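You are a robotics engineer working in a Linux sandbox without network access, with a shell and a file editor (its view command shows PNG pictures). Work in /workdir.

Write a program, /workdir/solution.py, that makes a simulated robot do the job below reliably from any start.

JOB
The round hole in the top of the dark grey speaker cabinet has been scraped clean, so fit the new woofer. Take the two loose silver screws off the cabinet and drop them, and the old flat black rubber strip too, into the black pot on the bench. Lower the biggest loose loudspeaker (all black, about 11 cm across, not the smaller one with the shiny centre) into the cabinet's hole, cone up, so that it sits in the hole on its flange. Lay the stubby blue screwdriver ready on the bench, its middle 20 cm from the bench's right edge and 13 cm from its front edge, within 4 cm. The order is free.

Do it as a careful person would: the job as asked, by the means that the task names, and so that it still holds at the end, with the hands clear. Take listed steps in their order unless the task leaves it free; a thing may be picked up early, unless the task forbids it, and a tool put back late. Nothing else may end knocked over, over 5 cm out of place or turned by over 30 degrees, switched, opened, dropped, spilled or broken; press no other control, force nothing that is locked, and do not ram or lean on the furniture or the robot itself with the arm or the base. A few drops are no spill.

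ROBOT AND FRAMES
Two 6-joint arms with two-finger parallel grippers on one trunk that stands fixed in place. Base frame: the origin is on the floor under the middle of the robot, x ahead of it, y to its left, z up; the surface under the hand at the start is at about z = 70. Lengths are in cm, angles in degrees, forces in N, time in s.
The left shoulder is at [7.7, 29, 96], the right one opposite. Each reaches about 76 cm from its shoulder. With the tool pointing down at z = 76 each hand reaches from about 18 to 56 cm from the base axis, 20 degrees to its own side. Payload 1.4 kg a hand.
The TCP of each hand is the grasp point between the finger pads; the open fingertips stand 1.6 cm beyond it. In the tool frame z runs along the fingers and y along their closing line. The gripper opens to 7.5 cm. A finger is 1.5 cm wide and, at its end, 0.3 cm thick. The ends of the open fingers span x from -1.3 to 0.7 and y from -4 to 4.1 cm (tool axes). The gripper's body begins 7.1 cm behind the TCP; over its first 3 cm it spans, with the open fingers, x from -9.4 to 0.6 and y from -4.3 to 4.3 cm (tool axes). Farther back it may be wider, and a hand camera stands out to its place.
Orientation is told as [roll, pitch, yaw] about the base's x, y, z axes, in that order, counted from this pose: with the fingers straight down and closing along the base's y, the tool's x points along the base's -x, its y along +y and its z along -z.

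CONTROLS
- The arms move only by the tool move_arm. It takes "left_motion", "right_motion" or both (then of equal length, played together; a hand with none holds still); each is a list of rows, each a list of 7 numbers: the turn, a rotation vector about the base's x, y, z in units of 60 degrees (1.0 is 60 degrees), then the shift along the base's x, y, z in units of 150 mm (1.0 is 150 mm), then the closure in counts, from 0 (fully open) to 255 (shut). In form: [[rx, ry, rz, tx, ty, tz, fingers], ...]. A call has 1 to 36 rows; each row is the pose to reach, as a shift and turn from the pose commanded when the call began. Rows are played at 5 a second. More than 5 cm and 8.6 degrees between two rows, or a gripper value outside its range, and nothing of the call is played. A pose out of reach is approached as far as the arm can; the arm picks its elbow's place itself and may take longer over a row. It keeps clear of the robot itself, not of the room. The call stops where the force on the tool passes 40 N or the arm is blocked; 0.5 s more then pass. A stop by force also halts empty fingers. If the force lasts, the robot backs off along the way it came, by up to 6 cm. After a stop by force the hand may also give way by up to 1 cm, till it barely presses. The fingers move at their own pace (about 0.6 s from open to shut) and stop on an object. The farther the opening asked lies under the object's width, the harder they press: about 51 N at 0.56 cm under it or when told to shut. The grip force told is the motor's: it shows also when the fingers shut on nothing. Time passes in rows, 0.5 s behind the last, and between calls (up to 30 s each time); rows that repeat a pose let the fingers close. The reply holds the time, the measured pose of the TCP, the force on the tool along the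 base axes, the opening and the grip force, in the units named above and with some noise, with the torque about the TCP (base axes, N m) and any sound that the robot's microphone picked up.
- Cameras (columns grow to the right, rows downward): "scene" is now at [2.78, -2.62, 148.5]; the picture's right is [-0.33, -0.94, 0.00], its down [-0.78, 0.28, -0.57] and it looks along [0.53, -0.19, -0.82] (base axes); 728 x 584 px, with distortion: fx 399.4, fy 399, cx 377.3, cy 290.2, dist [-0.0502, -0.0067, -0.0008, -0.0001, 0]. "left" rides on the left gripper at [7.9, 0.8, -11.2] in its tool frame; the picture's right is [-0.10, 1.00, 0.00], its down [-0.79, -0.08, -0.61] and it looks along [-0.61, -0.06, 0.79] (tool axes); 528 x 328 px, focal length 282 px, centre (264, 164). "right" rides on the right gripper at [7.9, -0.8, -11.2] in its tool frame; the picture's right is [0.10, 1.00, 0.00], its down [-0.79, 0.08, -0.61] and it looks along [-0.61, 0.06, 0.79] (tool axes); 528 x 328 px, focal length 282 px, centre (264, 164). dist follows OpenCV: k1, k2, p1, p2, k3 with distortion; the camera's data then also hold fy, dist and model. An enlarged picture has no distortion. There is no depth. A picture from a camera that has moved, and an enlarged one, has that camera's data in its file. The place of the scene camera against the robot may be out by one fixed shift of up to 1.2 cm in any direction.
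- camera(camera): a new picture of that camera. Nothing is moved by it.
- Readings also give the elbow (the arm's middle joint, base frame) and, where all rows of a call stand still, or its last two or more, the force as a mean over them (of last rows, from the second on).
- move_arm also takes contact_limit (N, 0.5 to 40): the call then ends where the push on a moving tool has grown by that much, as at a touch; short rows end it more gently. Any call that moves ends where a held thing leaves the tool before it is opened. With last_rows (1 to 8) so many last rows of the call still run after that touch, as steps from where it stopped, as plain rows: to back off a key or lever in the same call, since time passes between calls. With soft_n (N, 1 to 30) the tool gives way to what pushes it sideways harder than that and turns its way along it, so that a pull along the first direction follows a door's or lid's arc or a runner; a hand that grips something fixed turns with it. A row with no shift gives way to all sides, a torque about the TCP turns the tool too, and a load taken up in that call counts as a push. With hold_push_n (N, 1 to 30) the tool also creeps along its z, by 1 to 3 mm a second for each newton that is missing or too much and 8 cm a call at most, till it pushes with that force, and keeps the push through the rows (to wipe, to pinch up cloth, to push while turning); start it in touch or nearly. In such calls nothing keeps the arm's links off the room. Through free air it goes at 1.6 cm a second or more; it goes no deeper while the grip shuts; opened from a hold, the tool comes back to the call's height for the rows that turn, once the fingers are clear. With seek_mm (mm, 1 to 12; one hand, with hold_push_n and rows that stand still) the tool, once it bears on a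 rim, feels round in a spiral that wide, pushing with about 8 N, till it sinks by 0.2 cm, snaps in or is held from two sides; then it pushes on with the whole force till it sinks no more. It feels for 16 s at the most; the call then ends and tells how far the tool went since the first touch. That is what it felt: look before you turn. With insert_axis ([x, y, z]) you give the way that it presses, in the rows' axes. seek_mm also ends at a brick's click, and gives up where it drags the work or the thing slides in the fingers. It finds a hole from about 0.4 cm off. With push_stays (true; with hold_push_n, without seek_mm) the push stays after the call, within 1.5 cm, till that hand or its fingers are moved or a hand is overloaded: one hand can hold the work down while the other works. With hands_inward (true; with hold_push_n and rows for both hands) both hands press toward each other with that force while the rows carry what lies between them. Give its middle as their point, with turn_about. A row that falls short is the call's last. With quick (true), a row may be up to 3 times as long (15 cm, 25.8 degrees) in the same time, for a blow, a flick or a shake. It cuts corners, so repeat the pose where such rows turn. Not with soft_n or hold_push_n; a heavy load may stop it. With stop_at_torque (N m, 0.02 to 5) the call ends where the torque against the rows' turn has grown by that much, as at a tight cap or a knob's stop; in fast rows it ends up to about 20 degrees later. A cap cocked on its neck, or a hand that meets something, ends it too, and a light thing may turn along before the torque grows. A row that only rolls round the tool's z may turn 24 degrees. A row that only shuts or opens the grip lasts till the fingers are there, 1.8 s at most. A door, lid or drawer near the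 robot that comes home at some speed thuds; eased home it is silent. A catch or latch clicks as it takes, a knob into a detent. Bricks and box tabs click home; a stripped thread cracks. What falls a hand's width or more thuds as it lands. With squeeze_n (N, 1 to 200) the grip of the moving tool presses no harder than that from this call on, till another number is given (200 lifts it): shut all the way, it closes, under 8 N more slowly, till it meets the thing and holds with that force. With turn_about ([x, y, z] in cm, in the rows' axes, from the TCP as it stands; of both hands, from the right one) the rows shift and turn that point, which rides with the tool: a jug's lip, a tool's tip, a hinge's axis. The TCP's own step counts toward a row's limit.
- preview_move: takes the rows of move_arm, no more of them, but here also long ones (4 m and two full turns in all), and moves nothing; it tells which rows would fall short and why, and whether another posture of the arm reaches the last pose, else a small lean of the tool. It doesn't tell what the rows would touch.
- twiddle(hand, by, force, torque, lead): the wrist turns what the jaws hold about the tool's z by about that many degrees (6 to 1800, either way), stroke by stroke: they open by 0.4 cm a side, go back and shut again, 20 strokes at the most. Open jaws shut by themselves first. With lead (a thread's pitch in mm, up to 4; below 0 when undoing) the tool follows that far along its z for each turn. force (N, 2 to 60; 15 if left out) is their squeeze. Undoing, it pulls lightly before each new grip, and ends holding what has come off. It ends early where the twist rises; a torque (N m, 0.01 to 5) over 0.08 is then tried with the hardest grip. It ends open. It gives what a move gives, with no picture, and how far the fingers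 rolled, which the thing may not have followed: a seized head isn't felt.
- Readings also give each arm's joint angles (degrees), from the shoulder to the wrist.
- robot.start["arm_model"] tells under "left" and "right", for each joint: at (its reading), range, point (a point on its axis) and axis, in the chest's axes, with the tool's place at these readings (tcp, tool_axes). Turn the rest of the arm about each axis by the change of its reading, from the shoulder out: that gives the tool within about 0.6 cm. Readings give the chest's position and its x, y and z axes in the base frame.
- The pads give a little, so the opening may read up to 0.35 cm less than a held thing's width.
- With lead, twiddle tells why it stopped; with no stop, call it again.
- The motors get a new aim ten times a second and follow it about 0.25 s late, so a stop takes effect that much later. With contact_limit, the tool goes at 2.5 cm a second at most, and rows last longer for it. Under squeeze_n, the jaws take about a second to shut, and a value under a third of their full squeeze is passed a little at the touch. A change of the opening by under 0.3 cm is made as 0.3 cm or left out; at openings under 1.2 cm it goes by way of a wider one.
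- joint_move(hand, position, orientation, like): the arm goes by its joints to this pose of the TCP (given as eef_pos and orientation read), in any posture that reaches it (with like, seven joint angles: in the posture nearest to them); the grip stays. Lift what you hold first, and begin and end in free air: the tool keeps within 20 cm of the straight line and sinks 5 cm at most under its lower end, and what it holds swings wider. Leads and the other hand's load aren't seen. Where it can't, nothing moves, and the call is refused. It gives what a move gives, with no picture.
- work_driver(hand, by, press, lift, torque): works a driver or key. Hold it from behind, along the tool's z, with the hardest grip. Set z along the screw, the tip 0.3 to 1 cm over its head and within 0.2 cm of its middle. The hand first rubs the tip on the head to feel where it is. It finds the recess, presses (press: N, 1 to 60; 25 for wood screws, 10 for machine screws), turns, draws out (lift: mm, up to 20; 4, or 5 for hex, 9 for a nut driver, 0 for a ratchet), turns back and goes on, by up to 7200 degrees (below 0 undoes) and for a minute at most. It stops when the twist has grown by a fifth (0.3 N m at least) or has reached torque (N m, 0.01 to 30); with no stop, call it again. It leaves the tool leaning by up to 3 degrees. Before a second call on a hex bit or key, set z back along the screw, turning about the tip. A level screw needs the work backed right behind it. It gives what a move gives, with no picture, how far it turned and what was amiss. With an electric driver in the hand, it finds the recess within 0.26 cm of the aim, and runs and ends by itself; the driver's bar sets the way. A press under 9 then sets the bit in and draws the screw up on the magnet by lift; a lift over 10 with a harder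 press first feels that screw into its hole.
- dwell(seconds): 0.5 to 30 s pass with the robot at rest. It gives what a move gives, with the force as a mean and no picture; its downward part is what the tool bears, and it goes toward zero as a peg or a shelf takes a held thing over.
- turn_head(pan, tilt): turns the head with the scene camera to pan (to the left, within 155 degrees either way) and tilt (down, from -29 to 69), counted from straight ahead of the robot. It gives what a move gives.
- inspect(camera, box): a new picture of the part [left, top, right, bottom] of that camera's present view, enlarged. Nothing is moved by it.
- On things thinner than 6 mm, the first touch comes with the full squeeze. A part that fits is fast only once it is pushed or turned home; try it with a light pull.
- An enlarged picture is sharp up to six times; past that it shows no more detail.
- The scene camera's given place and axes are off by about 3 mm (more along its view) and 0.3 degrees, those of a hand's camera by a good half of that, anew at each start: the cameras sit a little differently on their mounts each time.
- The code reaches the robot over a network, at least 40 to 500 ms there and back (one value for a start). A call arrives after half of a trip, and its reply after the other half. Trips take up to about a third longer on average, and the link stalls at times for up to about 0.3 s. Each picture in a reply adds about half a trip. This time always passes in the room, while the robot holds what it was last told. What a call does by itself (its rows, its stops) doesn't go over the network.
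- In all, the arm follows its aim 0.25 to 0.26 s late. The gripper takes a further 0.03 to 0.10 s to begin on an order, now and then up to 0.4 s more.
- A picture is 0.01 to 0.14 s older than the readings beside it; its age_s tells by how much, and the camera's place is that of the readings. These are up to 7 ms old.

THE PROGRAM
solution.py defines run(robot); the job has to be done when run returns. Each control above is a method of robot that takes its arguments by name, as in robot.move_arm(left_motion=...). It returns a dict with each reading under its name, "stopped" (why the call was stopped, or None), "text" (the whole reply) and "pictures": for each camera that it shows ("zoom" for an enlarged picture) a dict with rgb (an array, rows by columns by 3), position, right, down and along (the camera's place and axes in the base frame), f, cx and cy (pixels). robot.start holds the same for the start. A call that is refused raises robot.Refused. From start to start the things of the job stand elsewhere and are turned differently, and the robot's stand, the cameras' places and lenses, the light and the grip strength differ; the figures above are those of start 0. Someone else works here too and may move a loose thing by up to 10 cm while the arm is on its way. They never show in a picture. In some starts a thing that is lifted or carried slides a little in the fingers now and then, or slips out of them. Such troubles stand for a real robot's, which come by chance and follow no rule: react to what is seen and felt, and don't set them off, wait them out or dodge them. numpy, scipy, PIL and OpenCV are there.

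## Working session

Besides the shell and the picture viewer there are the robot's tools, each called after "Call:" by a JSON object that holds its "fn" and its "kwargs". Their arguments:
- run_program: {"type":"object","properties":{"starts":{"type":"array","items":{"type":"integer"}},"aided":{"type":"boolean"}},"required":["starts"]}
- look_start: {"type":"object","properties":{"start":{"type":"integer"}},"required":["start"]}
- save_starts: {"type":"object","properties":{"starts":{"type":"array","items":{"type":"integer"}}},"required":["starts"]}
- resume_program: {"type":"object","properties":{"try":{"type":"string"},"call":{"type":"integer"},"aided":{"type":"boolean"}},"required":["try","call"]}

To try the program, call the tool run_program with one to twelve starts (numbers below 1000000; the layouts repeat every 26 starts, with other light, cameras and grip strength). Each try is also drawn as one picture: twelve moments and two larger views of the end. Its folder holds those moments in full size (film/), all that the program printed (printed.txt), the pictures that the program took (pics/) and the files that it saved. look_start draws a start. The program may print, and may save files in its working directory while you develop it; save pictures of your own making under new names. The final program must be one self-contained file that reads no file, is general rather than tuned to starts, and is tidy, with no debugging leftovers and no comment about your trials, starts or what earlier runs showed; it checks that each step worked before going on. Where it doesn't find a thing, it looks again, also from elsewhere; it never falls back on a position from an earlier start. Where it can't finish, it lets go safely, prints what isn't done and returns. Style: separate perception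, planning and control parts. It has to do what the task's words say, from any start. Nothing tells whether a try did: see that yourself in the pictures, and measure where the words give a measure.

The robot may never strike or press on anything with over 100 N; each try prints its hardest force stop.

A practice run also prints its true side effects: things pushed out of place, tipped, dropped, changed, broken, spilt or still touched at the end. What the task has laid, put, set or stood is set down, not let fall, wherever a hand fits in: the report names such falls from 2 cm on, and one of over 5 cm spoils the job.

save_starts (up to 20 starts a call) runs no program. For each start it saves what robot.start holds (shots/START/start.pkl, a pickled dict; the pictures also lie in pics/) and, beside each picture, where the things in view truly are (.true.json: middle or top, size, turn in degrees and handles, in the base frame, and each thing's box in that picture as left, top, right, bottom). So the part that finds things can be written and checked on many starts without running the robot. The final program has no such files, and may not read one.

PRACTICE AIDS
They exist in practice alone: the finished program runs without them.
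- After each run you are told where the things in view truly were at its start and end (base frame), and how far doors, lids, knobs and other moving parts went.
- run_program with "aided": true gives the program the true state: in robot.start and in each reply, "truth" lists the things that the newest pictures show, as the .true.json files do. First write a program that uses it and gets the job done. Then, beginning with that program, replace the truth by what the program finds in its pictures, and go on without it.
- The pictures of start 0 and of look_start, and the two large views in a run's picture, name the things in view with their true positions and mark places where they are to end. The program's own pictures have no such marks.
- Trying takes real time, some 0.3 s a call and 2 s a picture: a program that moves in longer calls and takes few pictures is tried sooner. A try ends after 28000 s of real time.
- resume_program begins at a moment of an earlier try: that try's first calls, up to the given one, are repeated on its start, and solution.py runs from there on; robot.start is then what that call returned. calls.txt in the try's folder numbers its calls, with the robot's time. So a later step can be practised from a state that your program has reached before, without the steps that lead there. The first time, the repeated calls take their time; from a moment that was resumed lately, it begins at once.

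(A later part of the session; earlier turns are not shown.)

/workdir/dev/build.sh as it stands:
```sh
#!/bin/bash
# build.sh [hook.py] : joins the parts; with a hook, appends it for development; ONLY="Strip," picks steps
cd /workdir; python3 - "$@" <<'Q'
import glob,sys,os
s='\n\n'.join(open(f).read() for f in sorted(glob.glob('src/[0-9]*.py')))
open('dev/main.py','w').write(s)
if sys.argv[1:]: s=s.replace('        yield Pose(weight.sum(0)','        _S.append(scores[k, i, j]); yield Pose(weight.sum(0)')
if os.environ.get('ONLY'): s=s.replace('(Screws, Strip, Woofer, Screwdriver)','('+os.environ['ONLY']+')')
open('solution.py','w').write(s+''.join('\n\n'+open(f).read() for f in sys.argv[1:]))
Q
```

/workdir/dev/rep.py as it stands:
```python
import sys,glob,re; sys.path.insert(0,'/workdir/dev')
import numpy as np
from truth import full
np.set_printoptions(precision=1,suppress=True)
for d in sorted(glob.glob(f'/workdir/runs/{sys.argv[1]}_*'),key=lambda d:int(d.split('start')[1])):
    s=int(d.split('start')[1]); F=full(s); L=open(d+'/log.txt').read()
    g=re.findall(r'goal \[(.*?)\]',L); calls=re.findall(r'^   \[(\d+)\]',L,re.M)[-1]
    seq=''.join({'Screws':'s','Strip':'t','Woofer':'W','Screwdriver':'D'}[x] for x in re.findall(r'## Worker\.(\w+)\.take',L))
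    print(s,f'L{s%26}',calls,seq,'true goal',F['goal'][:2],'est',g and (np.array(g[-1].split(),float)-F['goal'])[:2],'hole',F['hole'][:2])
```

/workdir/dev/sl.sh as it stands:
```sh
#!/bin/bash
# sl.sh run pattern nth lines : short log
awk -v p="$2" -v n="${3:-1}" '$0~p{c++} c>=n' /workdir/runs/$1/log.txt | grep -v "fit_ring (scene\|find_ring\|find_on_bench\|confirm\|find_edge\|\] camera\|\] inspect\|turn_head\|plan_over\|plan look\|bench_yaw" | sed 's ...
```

```bash
cd /workdir && cat src/3_planning.py; bash dev/build.sh dev/hook.py; tail -5 solution.py
```

```text
# --------------------------------------------------------------------------
# Planning: from poses of things to poses and paths of a hand
# --------------------------------------------------------------------------

SCREW_GAP, PINCH_GAP, WOOFER_GAP, DRIVER_GAP, FULL_GAP = 2.6, 3.8, 2.8, 6.4, 7.5
FINGER_CORNER = np.array([0.6, 0.0, 1.6])    # the lowest point of leaning fingers
PAST_FINGERS, BETWEEN_FINGERS = 19, 27       # lines of sight of the hand's camera, from the tool's z
CLOSE_VIEW = 23.0                            # from the hand's camera to a small thing on the bench
HOVER = 15.0                                 # so high the woofer clears the cabinet, though the arm sags
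SECOND_GRASP = 30.0                          # the cost of setting a thing down and taking it anew
WOOFER_SOLIDS = [(circle(EAR_RADIUS, 12), 0.5), (circle(MAGNET_RADIUS, 8) - WOOFER_HEIGHT * UP, 0.5)]


@dataclass
class Scene:
    """The bench, and the poses of the things as last seen."""
    bench: Bench = field(default_factory=Bench)
    poses: dict = field(default_factory=dict)

    def in_front(self, points, margin=1.0):
        """Which points are over the uncluttered part of the bench, in front of the cabinet."""
        return (((self.poses["cabinet"].p - points) @ heading(self.bench.yaw) > 8 + 2 * margin)
                & self.bench.holds(points, margin))

    def bare(self, points, margin=1.0):
        """Which points are over that part of the bench, and clear of the larger things on it."""
        things = [block for name, block in self.blocks().items() if name in self.poses]
        return self.in_front(points, margin) & np.all([thing.distance(points) > 1.3 * margin for thing in things], 0)

    def free_spots(self):
        """Points of the bench where there is room to set a thing down."""
        spots = np.array(list(product(range(28, 55, 4), range(-40, 41, 5), [BENCH_Z])))
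        return spots[self.bare(spots, 7)]

    def edge_area(self, edge):
        """The middle and the reach of the area in which an edge of the bench is looked for."""
        cabinet = Pose.level(self.poses["cabinet"].p, self.bench.yaw)
        return (cabinet.apply((-45, 15, 0)), 26) if edge == "front edge" else (cabinet.apply((-25, -22, 0)), 20)

    def blocks(self):
        shapes = {"pot": ((0, 0, 0), (0, 0), POT_RING + 0.2),
                  "woofer": ((0, 0, 0), (0, 0), EAR_RADIUS),
                  "screwdriver": ((0, 0, DRIVER_RADIUS), (3.1, 0), DRIVER_RADIUS),
                  "cabinet": ((np.mean(CABINET_X), 0, 0), (np.ptp(CABINET_X) / 2, CABINET_HALF_WIDTH), 0)}
        blocks = {name: Block(self.poses[name] @ Pose.level(top), half_size, radius)
                  for name, (top, half_size, radius) in shapes.items() if name in self.poses}
        blocks["plate"] = PLATE
        blocks["trunk"] = Block(Pose.level((-2, 0, 170)), (7, 7))
        blocks["bench"] = Block(Pose.level((0, 0, BENCH_Z)), radius=200)
        if "cabinet" in self.poses:
            cabinet = self.poses["cabinet"]
            for x, y in CABINET_FEET:
                blocks["foot", x, y] = Block(cabinet @ Pose.level((x, y, FOOT_HEIGHT)), radius=FOOT_RADIUS)
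            back = at_height(cabinet.p + 42 * heading(self.bench.yaw), BENCH_Z + 10)
            blocks["back of the bench"] = Block(Pose.level(back, self.bench.yaw), (50, 100))
        return blocks


@dataclass
class Space:
    """The room that an arm has. Its fingers and load may come near the blocks named in touching."""
    hand: str
    blocks: dict
    gap: float
    touching: tuple = ()
    load: tuple = ()

    def clearances(self, angles):
        """How far the arm, and the fingers with their load, are from the nearest block."""
        joints, tool = skeleton(self.hand, angles)
        fingers = finger_solids(tool, self.gap) + [(tool.apply(points), radius) for points, radius in self.load]
        least = []
        for solids, ignored in ((arm_solids(joints, tool), ()), (fingers, self.touching)):
            points = np.vstack([points for points, _ in solids])
            radii = np.concatenate([np.full(len(points), radius) for points, radius in solids])
            least.append(min((block.distance(points) - radii).min()
                             for name, block in self.blocks.items() if name not in ignored))
        return np.array(least)

    def strain(self, *poses):
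        """A cost that grows as the poses come near joint limits and obstacles; infinite beyond them."""
        postures = list(takewhile(lambda angles: joint_margin(angles) > 2, (posture(self.hand, pose) for pose in poses)))
        if len(postures) < len(poses):
            return np.inf
        margin = min(map(joint_margin, postures))
        arm, fingers = np.min([self.clearances(angles) for angles in postures], axis=0)
        return 10 / min(margin, 20) + 4 / min(arm, 4) + 0.7 / min(fingers, 2) if min(arm, fingers) > 0.1 else np.inf

    def taking(self, view, *poses):
        """The strain of a look with the fingers wide open, or of the poses that follow, whichever is more."""
        strain = self.strain(*poses)
        return max(strain, replace(self, gap=FULL_GAP).strain(view)) if np.isfinite(strain) else strain

    def burden(self, angles):
        """A cost that grows once the load is so far out that it bends the wrist's soft joint too much."""
        joints, tool = skeleton(self.hand, angles)
        lever = (tool.apply(self.load[0][0].mean(0)) - joints[2]) @ heading(angles[0])
        return max(0, lever - 19) ** 2 / 8

    def route(self, start, goal):
        """Tool poses from start to goal, straight in the joints or by way of one other posture.

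        A load is kept as level as can be.
        """
        ends = np.array([posture(self.hand, start), posture(self.hand, goal)])
        first, last = map(self.clearances, ends)
        detours = np.random.default_rng(0).normal(0, 1, (150, 6)) * np.linspace(0, 45, 150)[:, None] * (1, 1, 1, 1, 1, 0)
        best, least = None, np.inf
        for via in (ends.mean(0) + detours).clip(*(JOINT_LIMITS + (6, -6)).T):
            cost = length(ends - via).sum() / 100
            if cost < least:
                postures = np.vstack([np.linspace(ends[0], via, 10)[:-1], np.linspace(via, ends[1], 10)])
                path = [skeleton(self.hand, angles)[1] for angles in postures]
                if self.load:
                    path = [unrolled(pose) for pose in path]
                    postures = [posture(self.hand, pose) for pose in path]
                    cost += (3 * max(abs(pose.R[2, 2]) for pose in path) + max(0, -min(map(joint_margin, postures)))
                             + max(map(self.burden, postures)) / 40 + max(pose.p[2] for pose in path) / 25)
                for angles, pose in zip(postures, path):
                    wanted = np.minimum(first + 0.3 * length(pose.p - start.p), last + 0.3 * length(pose.p - goal.p))
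                    if cost < least:
                        cost += np.sum((wanted.clip(max=4.5) - self.clearances(angles)).clip(0) ** 2)
                if cost < least:
                    best, least = path, cost
        return best[1:-1] + [goal]

    def low_route(self, start, goal):
        """A route at the goal's height if that is free, so that a load that slips does not fall far."""
        path = replace(self, load=()).route(start, goal)
        low = [Pose(at_height(pose.p, goal.p[2]), pose.R) for pose in path]
        return low if np.isfinite(self.strain(*low)) else path


def cheapest(options, what):
    """The plan of least cost among (cost, plan) pairs."""
    cost, plan = min(options, key=lambda option: option[0], default=(np.inf, None))
    if not np.isfinite(cost):
        raise Failed(f"no way to {what}")
    return plan


def tool_at(point, axes, tool_point=FINGERTIP):
    """The tool pose that brings one of its points to point."""
    return Pose(point - axes @ tool_point, axes)


def viewing(point, axes, distance, sight=BETWEEN_FINGERS):
    return tool_at(point, axes, CAMERA + distance * turn("y", -sight) @ UP)


def unrolled(pose):
    """The pose rolled about the fingers till its x is level."""
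    return pose @ Pose.level((0, 0, 0), wrap(bearing((pose.R[2, 1], -pose.R[2, 0])), 180))


def backed_off(pose, distance):
    return pose.shifted(-distance * pose.R[:, 2])


def parking(hand):
    return Pose(np.array([15.0, 52.0 * SIDE[hand], 104.0]), tool_axes(68 * SIDE[hand], 22))


def facing(hand, point):
    return bearing(point - shoulder(hand))


def plan_showing(scene, hand, pose, load):
    """The pose with the whole arm swung just so far that it does not hide its load from the head."""
    def options():
        for swing in range(-20, 81, 10):
            swung = Pose.level(shoulder(hand), -SIDE[hand] * swing) @ pose.shifted(-shoulder(hand))
            joints, _ = skeleton(hand, posture(hand, swung))
            forearm = np.vstack([np.linspace(joints[1], joints[2], 8), joints[3]]) - EYE
            sights = unit(swung.apply(load[0][0]) - EYE)
            hidden = np.mean(length(np.cross(forearm[:, None], sights)).min(0) < 6)
            yield Space(hand, scene.blocks(), 0.0, load=load).strain(swung) + abs(swing) / 10 + 50 * hidden, swung

    return cheapest(options(), "show it to the camera")


def plan_overlook(scene, hand, point, azimuth, distance):
    """A pose from which the hand's camera looks at point as steeply as the arm allows."""
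    space = Space(hand, scene.blocks(), SCREW_GAP)
    poses = {lean: viewing(point, tool_axes(azimuth, lean), distance, PAST_FINGERS) for lean in range(20, 65, 5)}
    return cheapest(((space.strain(pose) + lean / 20, pose) for lean, pose in poses.items()), "look closely")


def plan_look_down(scene, point):
    """A hand, and a pose from which its camera looks down at point, the picture's long side along x."""
    def options():
        for hand, azimuth, lean, distance in product(SIDE, range(0, 360, 15), (-15, 0), (26, 32)):
            pose = viewing(point, tool_axes(azimuth, lean), distance)
            cost = Space(hand, scene.blocks(), FULL_GAP).strain(pose) + lean / 15 - distance / 6 - 2 * abs(pose.R[0, 1])
            yield cost, (hand, pose)

    return cheapest(options(), "look at the bench")


def screw_grasp(head, axes):
    """Fingers on both sides of an upright screw's head, their corner just above the ground."""
    return tool_at(head + 0.45 * at_height(axes[:, 2], 0) - 1.05 * UP, axes, FINGER_CORNER)


def screw_view(head, axes):
    """A pose just before the grasp from which the hand's camera sees the screw against what it stands on."""
    pose = viewing(head, axes, 16.5, PAST_FINGERS)
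    return pose.shifted(max(0, head[2] + 6 - pose.apply(CAMERA)[2]) * UP)


def screw_options(scene, screw, others):
    """Costs of the hands and their axes for taking a screw; one that lies is best taken across its shank."""
    blocks = scene.blocks() | {other: Block(Pose.level(other.head), radius=0.4) for other in others}
    head = screw.head if screw.upright else at_height(screw.lying.p, screw.head[2])
    for hand in SIDE:
        dropping, space = drop_cost(scene, hand), Space(hand, blocks, SCREW_GAP, ("cabinet",))
        for skew, lean in product(range(-40, 41, 10), range(2, 71, 3)):
            azimuth = facing(hand, head) + skew
            grasp = screw_grasp(head, tool_axes(azimuth, lean))
            strain = space.strain(grasp, grasp.shifted(2 * UP), screw_view(head, grasp.R))
            askew = 0 if screw.upright else abs(wrap(azimuth - screw.lying.yaw, 180))
            yield dropping + strain + lean / 15 + abs(skew) / 50 + askew / 20, (hand, grasp.R)


def pinching_options(scene, thing, places):
    """Costs of the hands and their poses in the frame of a thin thing on the bench, at one of the places along it.

    Shutting fingers turn a skew thing straight.
    """
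    for hand in SIDE:
        dropping, space = drop_cost(scene, hand), Space(hand, scene.blocks(), PINCH_GAP, ("bench",))
        for end, skew, lean, along in product((0, 180), (-30, 0, 30), range(-30, 31, 10), places):
            grip = tool_at(np.array([along, 0, 0]), tool_axes(end + skew, lean))
            grasp = thing @ grip
            strain = space.taking(viewing(thing.p, grasp.R, CLOSE_VIEW), grasp)
            yield dropping + strain + abs(lean + 10) / 20 + abs(along) + abs(skew) / 12, (hand, grip)


def over_pot(pot, axes):
    return tool_at(pot.p + 7 * UP - 6 * at_height(axes[:, 2], 0), axes)


def drop_options(scene, hand, best_lean=30):
    """Costs and tool axes for letting something go in the pot's mouth."""
    pot, space = scene.poses["pot"], Space(hand, scene.blocks(), 2.0, ("pot",))
    for skew, lean in product(range(-45, 46, 15), range(20, 51, 5)):
        axes = tool_axes(facing(hand, pot.p) + skew, lean)
        strain = space.strain(over_pot(pot, axes), tool_at(pot.p - 2 * UP, axes))
        yield strain + abs(lean - best_lean) / 20 + abs(skew) / 100, axes


def drop_cost(scene, hand):
    return min(cost for cost, _ in drop_options(scene, hand)) + length(scene.poses["pot"].p - shoulder(hand)) / 20


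def ear_grip(ear, skew, lean, roll):
    """The tool in the woofer's frame, one finger above an ear and one below."""
    return tool_at(WOOFER_RADIUS * heading(ear) - 0.12 * UP, tool_axes(ear + 180 + skew, lean, roll), (-0.3, 0, 0.7))


def woofer_in_hand(skew, roll, droop=4):
    """The woofer in the tool's frame, once the fingers have drawn its flange flat between them."""
    return ear_grip(0, skew, 90 + droop, roll).inverse().shifted(0.35 * UP)


def woofer_load(skew, roll):
    return tuple((woofer_in_hand(skew, roll).apply(points), radius) for points, radius in WOOFER_SOLIDS)


def woofer_view(woofer, grasp):
    """A pose behind and above the grasp from which the hand's camera sees the whole flange."""
    dip = Rotation.from_rotvec(30 * unit(np.cross(UP, grasp.R[:, 2])), degrees=True).as_matrix()
    return viewing(woofer.p, dip @ grasp.R, 30, 25)


def seating_options(scene, hand, skew, roll):
    """Costs and tool poses that hold the woofer in the hole, its far side on the panel."""
    cabinet = scene.poses["cabinet"]
    space = Space(hand, scene.blocks(), 1.0, ("cabinet", "woofer"))
    loaded = replace(space, load=woofer_load(skew, roll))
    for azimuth, lean in product(range(-120, 121, 5), (80, 84, 88)):
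        seat = tool_at(cabinet.p + 0.9 * UP, tool_axes(azimuth, lean, roll), woofer_in_hand(skew, roll).p)
        strain = space.strain(seat, seat.shifted(HOVER * UP), backed_off(seat, 3))
        if np.isfinite(strain):
            yield strain + loaded.burden(posture(hand, seat)) + (88 - lean) / 10, seat


def coming_from(start, hand, options):
    """The options, each dearer by how far the joints have to turn from start."""
    return [(cost + length(posture(hand, pose) - posture(hand, start)) / 100, pose) for cost, pose in options]


def woofer_options(scene, woofer):
    """Costs of the ways to pinch the woofer; very dear where the hand can't go on to seat it."""
    for hand, skew, roll in product(SIDE, range(-30, 31, 10), (-90, 90)):
        space, seats = Space(hand, scene.blocks(), WOOFER_GAP, ("woofer",)), None
        for ear, lean, slant in product(range(0, 360, 90), range(50, 81, 5), (0, 0.4)):
            grip, lift = ear_grip(ear, skew, lean, roll), UP + slant * heading(0)
            grasp = woofer @ grip
            strain = space.taking(woofer_view(woofer, grasp), grasp, backed_off(grasp, 3),
                                  grasp.shifted(5 * lift), grasp.shifted(10 * lift))
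            if np.isfinite(strain):
                seats = list(seating_options(scene, hand, skew, roll)) if seats is None else seats
                seating = min((cost for cost, _ in coming_from(grasp, hand, seats)), default=SECOND_GRASP)
                yield (seating + strain + ((80 - lean) / 15) ** 2 + (skew / 20) ** 2 + 5 * slant,
                       (hand, grip, skew, roll, lift))


def nudging_options(scene, best_azimuth):
    """Costs of the hands and their paths for pushing in over the rim of the hole."""
    hole = scene.poses["cabinet"].p
    for hand, azimuth, lean, roll in product(SIDE, range(-120, 121, 10), (70, 80), (-90, 0, 90)):
        path = [tool_at(hole + height * UP - out * heading(azimuth), tool_axes(azimuth, lean, roll))
                for out, height in ((10, 6), (8, 1.8), (2, 1.8))]
        strain = Space(hand, scene.blocks(), 0.0, ("woofer",)).strain(*path)
        yield strain + abs(wrap(azimuth - best_azimuth)) / 10, (hand, path)


def laying_options(space, thing, grip, spot):
    """Costs and poses at spot for a thing that was taken, with grip, from the pose thing."""
    for spin in range(-180, 180, 15):
        pose = Pose.level(at_height(spot, thing.p[2]), thing.yaw + spin)
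        yield space.strain(pose @ grip, (pose @ grip).shifted(6 * UP), backed_off(pose @ grip, 3)) + abs(spin) / 400, pose


def screwdriver_options(scene, screwdriver, goal):
    """Costs of the hands and their poses in the screwdriver's frame, for taking it and laying it at goal."""
    for hand, end, lean, cant in product(SIDE, (0, 180), range(-30, 31, 15), range(-20, 21, 10)):
        grip = tool_at(np.array([DRIVER_HANDLE, 0, 0]), turn("x", cant) @ tool_axes(end, lean), (-0.3, 0, 0.7))
        grasp = screwdriver @ grip
        space = Space(hand, scene.blocks(), DRIVER_GAP, ("bench", "screwdriver"))
        cost = space.taking(viewing(screwdriver.p, grasp.R, CLOSE_VIEW), grasp) + abs(lean + 5) / 50 + abs(cant) / 20
        if np.isfinite(cost):
            yield cost + min(cost for cost, _ in laying_options(space, screwdriver, grip, goal)), (hand, grip)
                v=(t['centre'],t.get('yaw'),t.get('tilt'))
                if v not in _T.setdefault(t['name'],[v]): _p('       TRUE',t['name'],*v)
                _T[t['name']].append(v)
    return r
Rig.call=_c
```

Call:
{"fn": "run_program", "kwargs": {"starts": [130,131,132,133,134,135,136,137,138], "aided": true}}

```text
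start 130: the program ran to its end; ended at 498 s after 212 calls; force stops 0; side effects: none; picture: runs/036_start130/film.png
truly, at the start (base frame, cm): black rubber strip middle [35.0, 5.2, 70.1], turned -161.0 degrees; new four-inch woofer middle [30.4, -7.2, 72.4], turned 78.0 degrees; round woofer hole top [63.8, -8.7, 82.3], turned -54.0 degrees; stubby screwdriver middle [41.0, -18.2, 71.6], turned -98.0 degrees; repair bench top top [56.5, 34.8, 70.0], turned -90.0 degrees; low black pot middle [50.0, 16.3, 74.3], turned 85.0 degrees; pink repair ticket middle [54.0, -3.8, 70.1], its own corners [[55.1, -0.2, 70.0], [50.3, -3.8, 70.0], [52.9, -7.4, 70.0], [57.7, -3.9, 70.0]], 100% lying open; subwoofer cabinet middle [65.7, -7.3, 80.8], turned -54.0 degrees
truly, at the end (base frame, cm): black rubber strip middle [50.3, 15.9, 70.5], turned -172.0 degrees; new four-inch woofer middle [63.8, -8.6, 84.8], turned 150.0 degrees; stubby screwdriver middle [32.5, -7.8, 71.6], turned -78.0 degrees; repair bench top top [56.5, 34.8, 70.0], turned -90.0 degrees
truly, parts that move: radio volume knob turns from 0 (shut) to 270 (open) degrees: 0 at the start, 0 to 0 on the way, 0 at the end; right bench drawer slides from 0 (shut) to 280 (open) mm: 0 at the start, 0 to 0 on the way, 0 at the end; radio tuning knob turns from 0 (shut) to 270 (open) degrees: 0 at the start, 0 to 0 on the way, 0 at the end; radio tone knob turns from 0 (shut) to 270 (open) degrees: 0 at the start, 0 to 0 on the way, 0 at the end
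screwdriver: the fingers shut to 0.0 cm

start 131: the program ran to its end; ended at 525 s after 221 calls; force stops 0; side effects: none; picture: runs/036_start131/film.png
truly, at the start (base frame, cm): black rubber strip middle [33.1, 24.3, 70.1], turned -108.0 degrees; black pot top [42.9, 26.1, 70.4], turned -30.0 degrees; new four-inch woofer middle [22.8, -3.0, 72.4], turned 20.0 degrees; round woofer hole top [58.8, -8.7, 82.3], turned -54.0 degrees; stubby screwdriver middle [35.6, -20.9, 71.6], turned -45.0 degrees; repair bench top top [51.5, 34.8, 70.0], turned -90.0 degrees; low black pot middle [42.9, 26.1, 74.3], turned -30.0 degrees; terminal tag middle [56.4, 21.8, 75.1], turned -40.0 degrees; pink repair ticket middle [49.0, -3.8, 70.1], its own corners [[50.1, -0.2, 70.0], [45.3, -3.8, 70.0], [47.9, -7.4, 70.0], [52.7, -3.9, 70.0]], 100% lying open; amplifier board middle [55.6, 29.7, 76.6], turned -90.0 degrees; three-inch woofer middle [59.9, 24.4, 76.7], turned -78.0 degrees; subwoofer cabinet middle [60.7, -7.3, 80.8], turned -54.0 degrees; radio volume knob middle [54.1, 41.0, 80.6], turned to 0.0 degrees (shut 0.0, open 270.0); radio tuning knob middle [54.1, 43.3, 80.6], turned to 0.0 degrees (shut 0.0, open 270.0); square speaker box middle [60.5, 25.3, 72.6], turned -90.0 degrees; black speaker wire middle [60.9, 5.8, 72.4]
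truly, at the end (base frame, cm): black rubber strip middle [43.4, 26.2, 71.5], turned -3.0 degrees; old screw middle [45.4, 25.9, 71.1], turned -64.0 degrees; new four-inch woofer middle [58.5, -8.5, 84.8], turned 69.0 degrees; stubby screwdriver middle [28.1, -7.3, 71.6], turned -47.0 degrees; repair bench top top [51.5, 34.8, 70.0], turned -90.0 degrees
truly, parts that move: radio volume knob turns from 0 (shut) to 270 (open) degrees: 0 at the start, 0 to 0 on the way, 0 at the end; radio tuning knob turns from 0 (shut) to 270 (open) degrees: 0 at the start, 0 to 0 on the way, 0 at the end; lighter key slides from 0 (shut) to 4 (open) mm: -0 at the start, -0 to -0 on the way, -0 at the end; radio tone knob turns from 0 (shut) to 270 (open) degrees: 0 at the start, 0 to 0 on the way, 0 at the end
woofer: it slipped out of the fingers

start 132: the program ran to its end; ended at 1169 s after 421 calls; force stops 0; side effects: none; picture: runs/036_start132/film.png
truly, at the start (base frame, cm): black rubber strip middle [31.9, -1.7, 70.1], turned 88.0 degrees; black pot top [52.3, -16.0, 70.4], turned 13.0 degrees; old screw middle [50.1, -42.8, 87.6], turned -135.0 degrees; old screw middle [45.5, -41.0, 87.6], turned -135.0 degrees; new four-inch woofer middle [27.7, -22.8, 72.4], turned 159.0 degrees; round woofer hole top [42.5, -47.7, 82.3], turned -99.0 degrees; stubby screwdriver middle [19.1, -38.5, 71.6], turned -93.0 degrees; repair bench top top [68.1, -11.8, 70.0], turned -135.0 degrees; subwoofer cabinet middle [44.8, -48.1, 80.8], turned -99.0 degrees; pink repair ticket middle [39.0, -37.3, 70.1], its own corners [[42.4, -35.6, 70.0], [36.4, -34.6, 70.0], [35.7, -39.1, 70.0], [41.6, -40.0, 70.0]], 100% lying open; black flat screwdriver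 middle [39.4, -64.3, 72.9], turned -128.0 degrees; red speaker wire middle [54.0, -39.2, 72.3]; black speaker wire middle [54.3, -38.9, 72.4]
truly, at the end (base frame, cm): black rubber strip middle [52.8, -16.4, 70.5], turned 17.0 degrees; new four-inch woofer middle [42.7, -47.6, 84.8], turned 125.0 degrees; stubby screwdriver middle [19.1, -38.5, 71.6], turned -93.0 degrees; repair bench top top [68.1, -11.8, 70.0], turned -135.0 degrees; subwoofer cabinet middle [44.9, -48.0, 80.8], turned -99.0 degrees; black flat screwdriver middle [39.4, -64.3, 72.9], turned -128.0 degrees; pink repair ticket middle [39.0, -37.3, 70.1], its own corners [[42.4, -35.6, 70.0], [36.4, -34.6, 70.0], [35.7, -39.1, 70.0], [41.6, -40.0, 70.0]], 100% lying open
truly, parts that move: radio volume knob turns from 0 (shut) to 270 (open) degrees: 0 at the start, 0 to 0 on the way, 0 at the end; right bench drawer slides from 0 (shut) to 280 (open) mm: 0 at the start, 0 to 0 on the way, 0 at the end; radio tuning knob turns from 0 (shut) to 270 (open) degrees: 0 at the start, 0 to 0 on the way, 0 at the end; iron socket switch turns from -12 (shut) to 12 (open) degrees: -12 at the start, -12 to -12 on the way, -12 at the end; radio tone knob turns from 0 (shut) to 270 (open) degrees: 0 at the start, 0 to 0 on the way, 0 at the end; left bench drawer slides from 0 (shut) to 280 (open) mm: 0 at the start, 0 to 0 on the way, 0 at the end
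screw: the fingers shut to 0.0 cm
screw: can't find the screw
screwdriver: the fingers shut to 0.0 cm
screwdriver: the fingers shut to 0.0 cm
screwdriver: the fingers shut to 0.0 cm
screwdriver: the fingers shut to 0.0 cm
CUT

start 133: the program ran to its end; ended at 397 s after 176 calls; force stops 0; side effects: none; picture: runs/036_start133/film.png
truly, at the start (base frame, cm): black rubber strip middle [35.5, 23.3, 70.1], turned -100.0 degrees; new four-inch woofer middle [28.2, -9.6, 72.4], turned -65.0 degrees; round woofer hole top [63.8, -3.7, 82.3], turned -54.0 degrees; stubby screwdriver middle [40.9, -13.9, 71.6], turned 98.0 degrees; repair bench top top [56.5, 39.8, 70.0], turned -90.0 degrees; low black pot middle [47.4, 21.1, 74.3], turned 16.0 degrees; pink repair ticket middle [54.0, 1.2, 70.1], its own corners [[55.1, 4.8, 70.0], [50.3, 1.3, 70.0], [52.9, -2.4, 70.0], [57.7, 1.1, 70.0]], 100% lying open; right bench drawer middle [37.5, 23.0, 59.7], slid to 0.0 (shut 0.0, open 28.0); amplifier board middle [60.6, 34.7, 76.6], turned -90.0 degrees
truly, at the end (base frame, cm): black rubber strip middle [47.7, 20.6, 70.5], turned -14.0 degrees; old screw middle [51.2, 20.9, 70.6], turned 77.0 degrees; old screw middle [50.2, 21.9, 71.1], turned -63.0 degrees; new four-inch woofer middle [63.4, -3.6, 84.8], turned -24.0 degrees; stubby screwdriver middle [34.8, -2.9, 71.6], turned 101.0 degrees; repair bench top top [56.5, 39.8, 70.0], turned -90.0 degrees
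truly, parts that move: right bench drawer slides from 0 (shut) to 280 (open) mm: 0 at the start, 0 to 0 on the way, 0 at the end; lighter key slides from 0 (shut) to 4 (open) mm: -0 at the start, -0 to -0 on the way, -0 at the end; radio volume knob turns from 0 (shut) to 270 (open) degrees: 0 at the start, 0 to 0 on the way, 0 at the end; radio tuning knob turns from 0 (shut) to 270 (open) degrees: 0 at the start, 0 to 0 on the way, 0 at the end; radio tone knob turns from 0 (shut) to 270 (open) degrees: 0 at the start, 0 to 0 on the way, 0 at the end; iron socket switch turns from -12 (shut) to 12 (open) degrees: -12 at the start, -12 to -12 on the way, -12 at the end

start 134: the program ran to its end; ended at 401 s after 176 calls; force stops 0; side effects: none; picture: runs/036_start134/film.png
truly, at the start (base frame, cm): black rubber strip middle [28.3, 14.1, 70.1], turned 75.0 degrees; black pot top [47.5, 15.9, 70.4], turned 123.0 degrees; new four-inch woofer middle [41.4, -0.1, 72.4], turned 154.0 degrees; stubby screwdriver middle [45.9, -14.3, 71.6], turned -91.0 degrees; repair bench top top [61.5, 39.8, 70.0], turned -90.0 degrees; low black pot middle [47.5, 15.9, 74.3], turned 123.0 degrees; iron socket switch middle [27.2, -5.0, 61.1], turned to -12.0 degrees (shut -12.0, open 12.0); right bench drawer middle [42.5, 23.0, 59.7], slid to 0.0 (shut 0.0, open 28.0)
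truly, at the end (base frame, cm): black rubber strip middle [48.1, 16.0, 71.1], turned -11.0 degrees; black pot top [47.5, 15.9, 70.4], turned 123.0 degrees; old screw middle [51.3, 16.8, 70.6], turned 23.0 degrees; new four-inch woofer middle [68.4, -3.6, 84.8], turned 49.0 degrees; stubby screwdriver middle [40.5, -3.0, 71.6], turned -67.0 degrees; repair bench top top [61.5, 39.8, 70.0], turned -90.0 degrees
truly, parts that move: iron socket switch turns from -12 (shut) to 12 (open) degrees: -12 at the start, -12 to -12 on the way, -12 at the end; right bench drawer slides from 0 (shut) to 280 (open) mm: 0 at the start, 0 to 0 on the way, 0 at the end; lighter key slides from 0 (shut) to 4 (open) mm: -0 at the start, -0 to -0 on the way, -0 at the end; radio volume knob turns from 0 (shut) to 270 (open) degrees: 0 at the start, 0 to 0 on the way, 0 at the end; radio tone knob turns from 0 (shut) to 270 (open) degrees: 0 at the start, 0 to 0 on the way, 0 at the end; radio tuning knob turns from 0 (shut) to 270 (open) degrees: 0 at the start, 0 to 0 on the way, 0 at the end
woofer: the left arm was stopped: stopped in row 2 (left hand): the held thing left the tool; the commanded pose is now the measured one

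start 135: the program ran to its end; ended at 375 s after 155 calls; force stops 0; side effects: none; picture: runs/036_start135/film.png
truly, at the start (base frame, cm): black rubber strip middle [37.6, 14.6, 70.1], turned 142.0 degrees; new four-inch woofer middle [31.9, -3.1, 72.4], turned -124.0 degrees; round woofer hole top [68.8, -3.7, 82.3], turned -54.0 degrees; stubby screwdriver middle [47.2, -13.4, 71.6], turned -63.0 degrees; low black pot middle [52.9, 28.0, 74.3], turned 67.0 degrees; iron socket switch middle [27.2, -5.0, 61.1], turned to -12.0 degrees (shut -12.0, open 12.0); right bench drawer middle [42.5, 23.0, 59.7], slid to 0.0 (shut 0.0, open 28.0)
truly, at the end (base frame, cm): black rubber strip middle [53.4, 28.3, 71.1], turned -164.0 degrees; new four-inch woofer middle [68.5, -3.4, 84.8], turned -103.0 degrees; stubby screwdriver middle [38.9, -1.9, 71.6], turned -57.0 degrees; repair bench top top [61.5, 39.8, 70.0], turned -90.0 degrees
truly, parts that move: iron socket switch turns from -12 (shut) to 12 (open) degrees: -12 at the start, -12 to -12 on the way, -12 at the end; right bench drawer slides from 0 (shut) to 280 (open) mm: 0 at the start, 0 to 0 on the way, 0 at the end; lighter key slides from 0 (shut) to 4 (open) mm: -0 at the start, -0 to -0 on the way, -0 at the end; radio volume knob turns from 0 (shut) to 270 (open) degrees: 0 at the start, 0 to 0 on the way, 0 at the end; radio tuning knob turns from 0 (shut) to 270 (open) degrees: 0 at the start, 0 to 0 on the way, 0 at the end; radio tone knob turns from 0 (shut) to 270 (open) degrees: 0 at the start, 0 to 0 on the way, 0 at the end

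start 136: the program ran to its end; ended at 388 s after 183 calls; force stops 0; side effects: none; picture: runs/036_start136/film.png
truly, at the start (base frame, cm): black rubber strip middle [28.2, 12.8, 70.1], turned -51.0 degrees; black pot top [47.7, 26.8, 70.4], turned 158.0 degrees; new four-inch woofer middle [38.5, 9.6, 72.4], turned 93.0 degrees; round woofer hole top [68.8, 1.3, 82.3], turned -54.0 degrees; stubby screwdriver middle [48.9, -8.8, 71.6], turned -50.0 degrees; repair bench top top [61.5, 44.8, 70.0], turned -90.0 degrees; low black pot middle [47.7, 26.8, 74.3], turned 158.0 degrees; iron socket switch middle [27.2, 0.0, 61.1], turned to -12.0 degrees (shut -12.0, open 12.0); right bench drawer middle [42.5, 28.0, 59.7], slid to 0.0 (shut 0.0, open 28.0); terminal tag middle [66.4, 31.8, 75.1], turned -40.0 degrees; amplifier board middle [65.6, 39.7, 76.6], turned -90.0 degrees
truly, at the end (base frame, cm): black rubber strip middle [47.6, 26.7, 70.9], turned 2.0 degrees; new four-inch woofer middle [68.5, 1.6, 84.8], turned 57.0 degrees; stubby screwdriver middle [39.3, 2.9, 71.6], turned -51.0 degrees; repair bench top top [61.5, 44.8, 70.0], turned -90.0 degrees
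truly, parts that move: iron socket switch turns from -12 (shut) to 12 (open) degrees: -12 at the start, -12 to -12 on the way, -12 at the end; right bench drawer slides from 0 (shut) to 280 (open) mm: 0 at the start, 0 to 0 on the way, 0 at the end; lighter key slides from 0 (shut) to 4 (open) mm: -0 at the start, -0 to -0 on the way, -0 at the end; radio volume knob turns from 0 (shut) to 270 (open) degrees: 0 at the start, 0 to 0 on the way, 0 at the end; radio tuning knob turns from 0 (shut) to 270 (open) degrees: 0 at the start, 0 to 0 on the way, 0 at the end; radio tone knob turns from 0 (shut) to 270 (open) degrees: 0 at the start, 0 to 0 on the way, 0 at the end
screwdriver: it slipped out of the fingers

start 137: the program ran to its end; ended at 471 s after 222 calls; force stops 0; side effects: none; picture: runs/036_start137/film.png
truly, at the start (base frame, cm): black rubber strip middle [22.7, 11.7, 70.1], turned -10.0 degrees; black pot top [37.7, 17.5, 70.4], turned 36.0 degrees; new four-inch woofer middle [28.0, -6.1, 72.4], turned -91.0 degrees; round woofer hole top [58.8, -8.7, 82.3], turned -54.0 degrees; stubby screwdriver middle [38.5, -18.1, 71.6], turned -27.0 degrees; repair bench top top [51.5, 34.8, 70.0], turned -90.0 degrees; low black pot middle [37.7, 17.5, 74.3], turned 36.0 degrees; terminal tag middle [56.4, 21.8, 75.1], turned -40.0 degrees; amplifier board middle [55.6, 29.7, 76.6], turned -90.0 degrees; pink repair ticket middle [49.0, -3.8, 70.1], its own corners [[50.1, -0.2, 70.0], [45.3, -3.8, 70.0], [47.9, -7.4, 70.0], [52.7, -3.9, 70.0]], 100% lying open; three-inch woofer middle [59.9, 24.4, 76.7], turned -78.0 degrees; short cream wire middle [60.9, 20.1, 75.1], turned -90.0 degrees; subwoofer cabinet middle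 [60.7, -7.3, 80.8], turned -54.0 degrees; radio volume knob middle [54.1, 41.0, 80.6], turned to 0.0 degrees (shut 0.0, open 270.0); black speaker wire middle [60.9, 5.8, 72.4]; red speaker wire middle [60.9, 5.4, 72.3]
truly, at the end (base frame, cm): black rubber strip middle [37.6, 18.0, 71.1], turned -118.0 degrees; black pot top [37.6, 17.4, 70.4], turned 36.0 degrees; new four-inch woofer middle [58.4, -8.6, 84.8], turned -33.0 degrees; stubby screwdriver middle [29.7, -7.8, 71.6], turned -56.0 degrees; repair bench top top [51.5, 34.8, 70.0], turned -90.0 degrees
truly, parts that move: radio volume knob turns from 0 (shut) to 270 (open) degrees: 0 at the start, 0 to 0 on the way, 0 at the end; lighter key slides from 0 (shut) to 4 (open) mm: -0 at the start, -0 to -0 on the way, -0 at the end; radio tuning knob turns from 0 (shut) to 270 (open) degrees: 0 at the start, 0 to 0 on the way, 0 at the end; right bench drawer slides from 0 (shut) to 280 (open) mm: 0 at the start, 0 to 0 on the way, 0 at the end; radio tone knob turns from 0 (shut) to 270 (open) degrees: 0 at the start, 0 to 0 on the way, 0 at the end
strip: the fingers shut to 0.0 cm

start 138: the program ran to its end; ended at 393 s after 190 calls; force stops 0; side effects: none; picture: runs/036_start138/film.png
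truly, at the start (base frame, cm): black rubber strip middle [30.6, 18.1, 70.1], turned 1.0 degrees; new four-inch woofer middle [33.1, -2.9, 72.4], turned -45.0 degrees; round woofer hole top [68.8, -3.7, 82.3], turned -54.0 degrees; stubby screwdriver middle [49.2, -13.0, 71.6], turned 25.0 degrees; repair bench top top [61.5, 39.8, 70.0], turned -90.0 degrees; low black pot middle [46.7, 29.3, 74.3], turned 10.0 degrees; iron socket switch middle [27.2, -5.0, 61.1], turned to -12.0 degrees (shut -12.0, open 12.0); right bench drawer middle [42.5, 23.0, 59.7], slid to 0.0 (shut 0.0, open 28.0)
truly, at the end (base frame, cm): black rubber strip middle [47.1, 29.0, 70.5], turned -10.0 degrees; old screw middle [49.1, 27.6, 70.6], turned 48.0 degrees; new four-inch woofer middle [68.5, -3.4, 84.8], turned -16.0 degrees; stubby screwdriver middle [39.5, -2.4, 71.6], turned 23.0 degrees; repair bench top top [61.5, 39.8, 70.0], turned -90.0 degrees
truly, parts that move: iron socket switch turns from -12 (shut) to 12 (open) degrees: -12 at the start, -12 to -12 on the way, -12 at the end; right bench drawer slides from 0 (shut) to 280 (open) mm: 0 at the start, 0 to 0 on the way, 0 at the end; lighter key slides from 0 (shut) to 4 (open) mm: -0 at the start, -0 to -0 on the way, -0 at the end; radio volume knob turns from 0 (shut) to 270 (open) degrees: 0 at the start, 0 to 0 on the way, 0 at the end; radio tuning knob turns from 0 (shut) to 270 (open) degrees: 0 at the start, 0 to 0 on the way, 0 at the end; radio tone knob turns from 0 (shut) to 270 (open) degrees: 0 at the start, 0 to 0 on the way, 0 at the end; radio mode slider slides from 0 (shut) to 12 (open) mm: 0 at the start, 0 to 0 on the way, 0 at the end
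strip: it slipped out of the fingers
strip: the fingers shut to 0.0 cm
```

```bash
cd /workdir && python3 dev/rep.py 036; bash dev/sl.sh 036_start132 "Screwdriver.take" 1 32; echo; bash dev/sl.sh 036_start130 "Screwdriver.take" 1 18
```

```text
130 L0 212 sstWDD true goal [34.  -7.2] est [-0.1 -1.6] hole [63.8 -8.7]
131 L1 221 sstWWD true goal [29.  -7.2] est [-0.2  0.2] hole [58.8 -8.7]
132 L2 421 sstWWDDDD true goal [ 22.5 -25.6] est [-0.5 -0.1] hole [ 42.5 -47.7]
133 L3 176 sstWD true goal [34.  -2.2] est [-0.7 -0.1] hole [63.8 -3.7]
134 L4 176 sstWWD true goal [39.  -2.2] est [-0.1  0.2] hole [68.8 -3.7]
135 L5 155 sstWD true goal [39.  -2.2] est [ 0.4 -0.4] hole [68.8 -3.7]
136 L6 183 sstWDD true goal [39.   2.8] est [ 0.5 -0.4] hole [68.8  1.3]
137 L7 222 ssttWD true goal [29.  -7.2] est [-0.4 -1.1] hole [58.8 -8.7]
138 L8 190 sstttWD true goal [39.  -2.2] est [-0.7 -0.8] hole [68.8 -3.7]
## Screwdriver.take
 plan reach it (10.38 (right <[-2.49 0.26 0.71] y11 t144.5>))
 [224] r 2r [0. 0. 0.] -> [22.45 -33. 88.43] az76/15 F [-0.6, -0.7, 1.0] gap 7.46 
 [225] r 26r [4.19 5.59 -2.22] -> [26.32 -27.27 86.03] az51/9 F [-2.6, -0.7, -0.6] gap 7.46 
 [226] r 26r [-4.35 -8.5 -5.28] -> [22.34 -35.61 80.77] az-125/36 F [-0.5, -1.0, 2.3] gap 7.46 
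 [228] r 2r [0. 0. 0.] -> [22.33 -35.61 80.77] az-125/36 F [0.3, -0.7, 2.5] gap 6.36 
 [229] r 9r [-2.23 2.31 -4.99] -> [21.31 -34.66 78.57] az-124/36 F [1.2, -1.1, 1.6] gap 6.36 
 [230] r 5r [-0.73 0.86 -1.86] -> [21.27 -34.63 78.55] az-124/36 F [0.0, -1.1, 1.6] gap 6.36 
 [231] r 5r [-0.7 0.84 -1.84] -> [21.27 -34.63 78.55] az-124/36 F [-0.6, -0.8, 0.4] gap 6.36 
 [232] r 5r [-0.7 0.84 -1.84] -> [21.27 -34.63 78.55] az-124/36 F [0.2, -1.4, 1.4] gap 6.36 
 [233] r 5r [-0.7 0.84 -1.84] -> [21.27 -34.63 78.55] az-124/36 F [-0.5, -1.5, 2.7] gap 6.36 
 [234] r 15r [-2.13 -0.49 -5.48] -> [21.26 -34.63 78.55] az-124/36 F [0.6, -0.5, 1.7] gap 6.36 
 [235] r 7r [-1.48 -0.34 -3.84] -> [21.26 -34.63 78.55] az-124/36 F [0.0, -0.6, 1.8] gap 6.36 
 [236] r 14r [0. 0. 0.] -> [21.08 -34.62 74.11] az-124/36 F [-0.7, -0.8, 2.2] gap 6.36 T
 [237] r 3r [0.3 0.11 0.83] -> [21.38 -34.51 74.59] az-124/35 F [1.5, 0.3, -5.0] gap 6.36 
 [238] r 5r [0. 0. 0.] -> [21.36 -34.49 74.71] az-124/35 F [0.5, 0.8, -1.9] gap 0.0 squeeze_n
 !! Screwdriver.take the fingers shut to 0.0 cm
## Step.let_go
 [239] r 2r [0. 0. 0.] -> [21.35 -34.47 74.72] az-124/35 F [0.5, -1.3, -1.3] gap 1.0 
 [240] r 8r [0.29 0.1 5.07] -> [21.45 -34.5 79.64] az-124/35 F [1.6, -0.5, -3.9] gap 1.0 
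## Screwdriver.done
 [241] r 21r [5.13 -6.94 18.44] -> [26.81 -41.19 97.89] az-61/7 F [0.5, 0.5, -2.3] gap 1.0 
 [242] r 21r [-11.45 -10.97 6.16] -> [15.4 -52.08 104.17] az-70/23 F [1.2, 2.8, -2.2] gap 1.0 
 fit_woofer (scene <[50.52 -15.08 74.8] y0 t0.0> 0.30) -> None
 fit_woofer (scene <[50.09 -15.43 74.8] y0 t0.0> 0.30) -> None
 fit_woofer (scene <[50.3 -14.71 74.8] y0 t0.0> 0.30) -> None
 [252] r 2r [0. 0. 0.] -> [15.39 -52.1 104.25] az-70/23 F [1.5, -0.8, 0.4] gap 7.47 
 [253] r 22r [19.5 17.95 -7.16] -> [34.62 -34.29 97.29] az-50/8 F [-2.7, -0.7, -0.6] gap 7.47 
 [254] r 22r [-8.22 29.35 -8.93] -> [26.61 -5.04 88.48] az-74/15 F [-2.4, -6.4, -0.3] gap 7.47 
 [256] r 2r [0. 0. 0.] -> [26.62 -5.03 88.49] az-73/15 F [-1.5, -4.9, -0.4] gap 7.47 
 [257] r 26r [2.96 -27.36 16.11] -> [29.87 -32.29 104.29] az9/13 F [1.3, 0.9, 0.7] gap 7.47 
 [258] r 26r [-4.11 -10.51 -16.4] -> [25.58 -42.87 88.31] az92/15 F [2.5, -0.4, 1.0] gap 7.47 

## Screwdriver.take
 plan reach it (3.80 (right <[-2.1 -0. 0.7] y-0 t180.0>))
 [147] r 2r [0. 0. 0.] -> [26.73 -4.92 88.18] az-77/15 F [-0.5, -3.4, -0.1] gap 7.51 
 [148] r 13r [13.67 -17.17 -7.15] -> [40.58 -21.91 81.24] az-70/1 F [-0.2, -0.1, 1.3] gap 7.51 
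 [150] r 2r [0. 0. 0.] -> [40.53 -21.94 81.12] az-67/0 F [1.1, 0.6, 0.2] gap 6.39 
 [151] r 11r [0.95 7.24 -4.38] -> [41.48 -15.04 76.77] az38/0 F [-3.8, -1.9, 1.4] gap 6.39 
 [152] r 10r [-0.26 -0.15 -3.69] -> [41.26 -14.9 73.15] az83/0 F [-4.8, -2.9, 1.6] gap 6.39 
 [153] r 14r [0. 0. 0.] -> [41.22 -14.93 71.44] az-154/0 F [-2.2, -1.6, 6.9] gap 6.39 T
 [154] r 3r [0.3 0.16 1.29] -> [41.26 -14.91 71.53] az-161/0 F [4.2, 1.9, 0.8] gap 6.39 
 [155] r 5r [0. 0. 0.] -> [41.22 -14.89 71.52] az146/0 F [1.9, 1.0, 1.2] gap 0.0 squeeze_n
 !! Screwdriver.take the fingers shut to 0.0 cm
## Step.let_go
 [156] r 2r [0. 0. 0.] -> [41.46 -14.83 71.54] az-7/0 F [2.7, 0.9, 0.7] gap 0.99 
 [157] r 8r [0.23 0.13 5.13] -> [41.32 -14.98 75.69] az-98/0 F [0.5, 0.9, -2.8] gap 0.99 
## Screwdriver.done
 [158] r 36r [-26.41 -36.89 28.06] -> [15.39 -51.8 104.39] az-70/22 F [1.0, -1.6, -0.3] gap 0.99 
 TRUE stubby screwdriver [49.5, -14.8, 71.6] -104.0 64
 fit_woofer (scene <[49.62 14.71 74.8] y0 t0.0> 0.30) -> None
```

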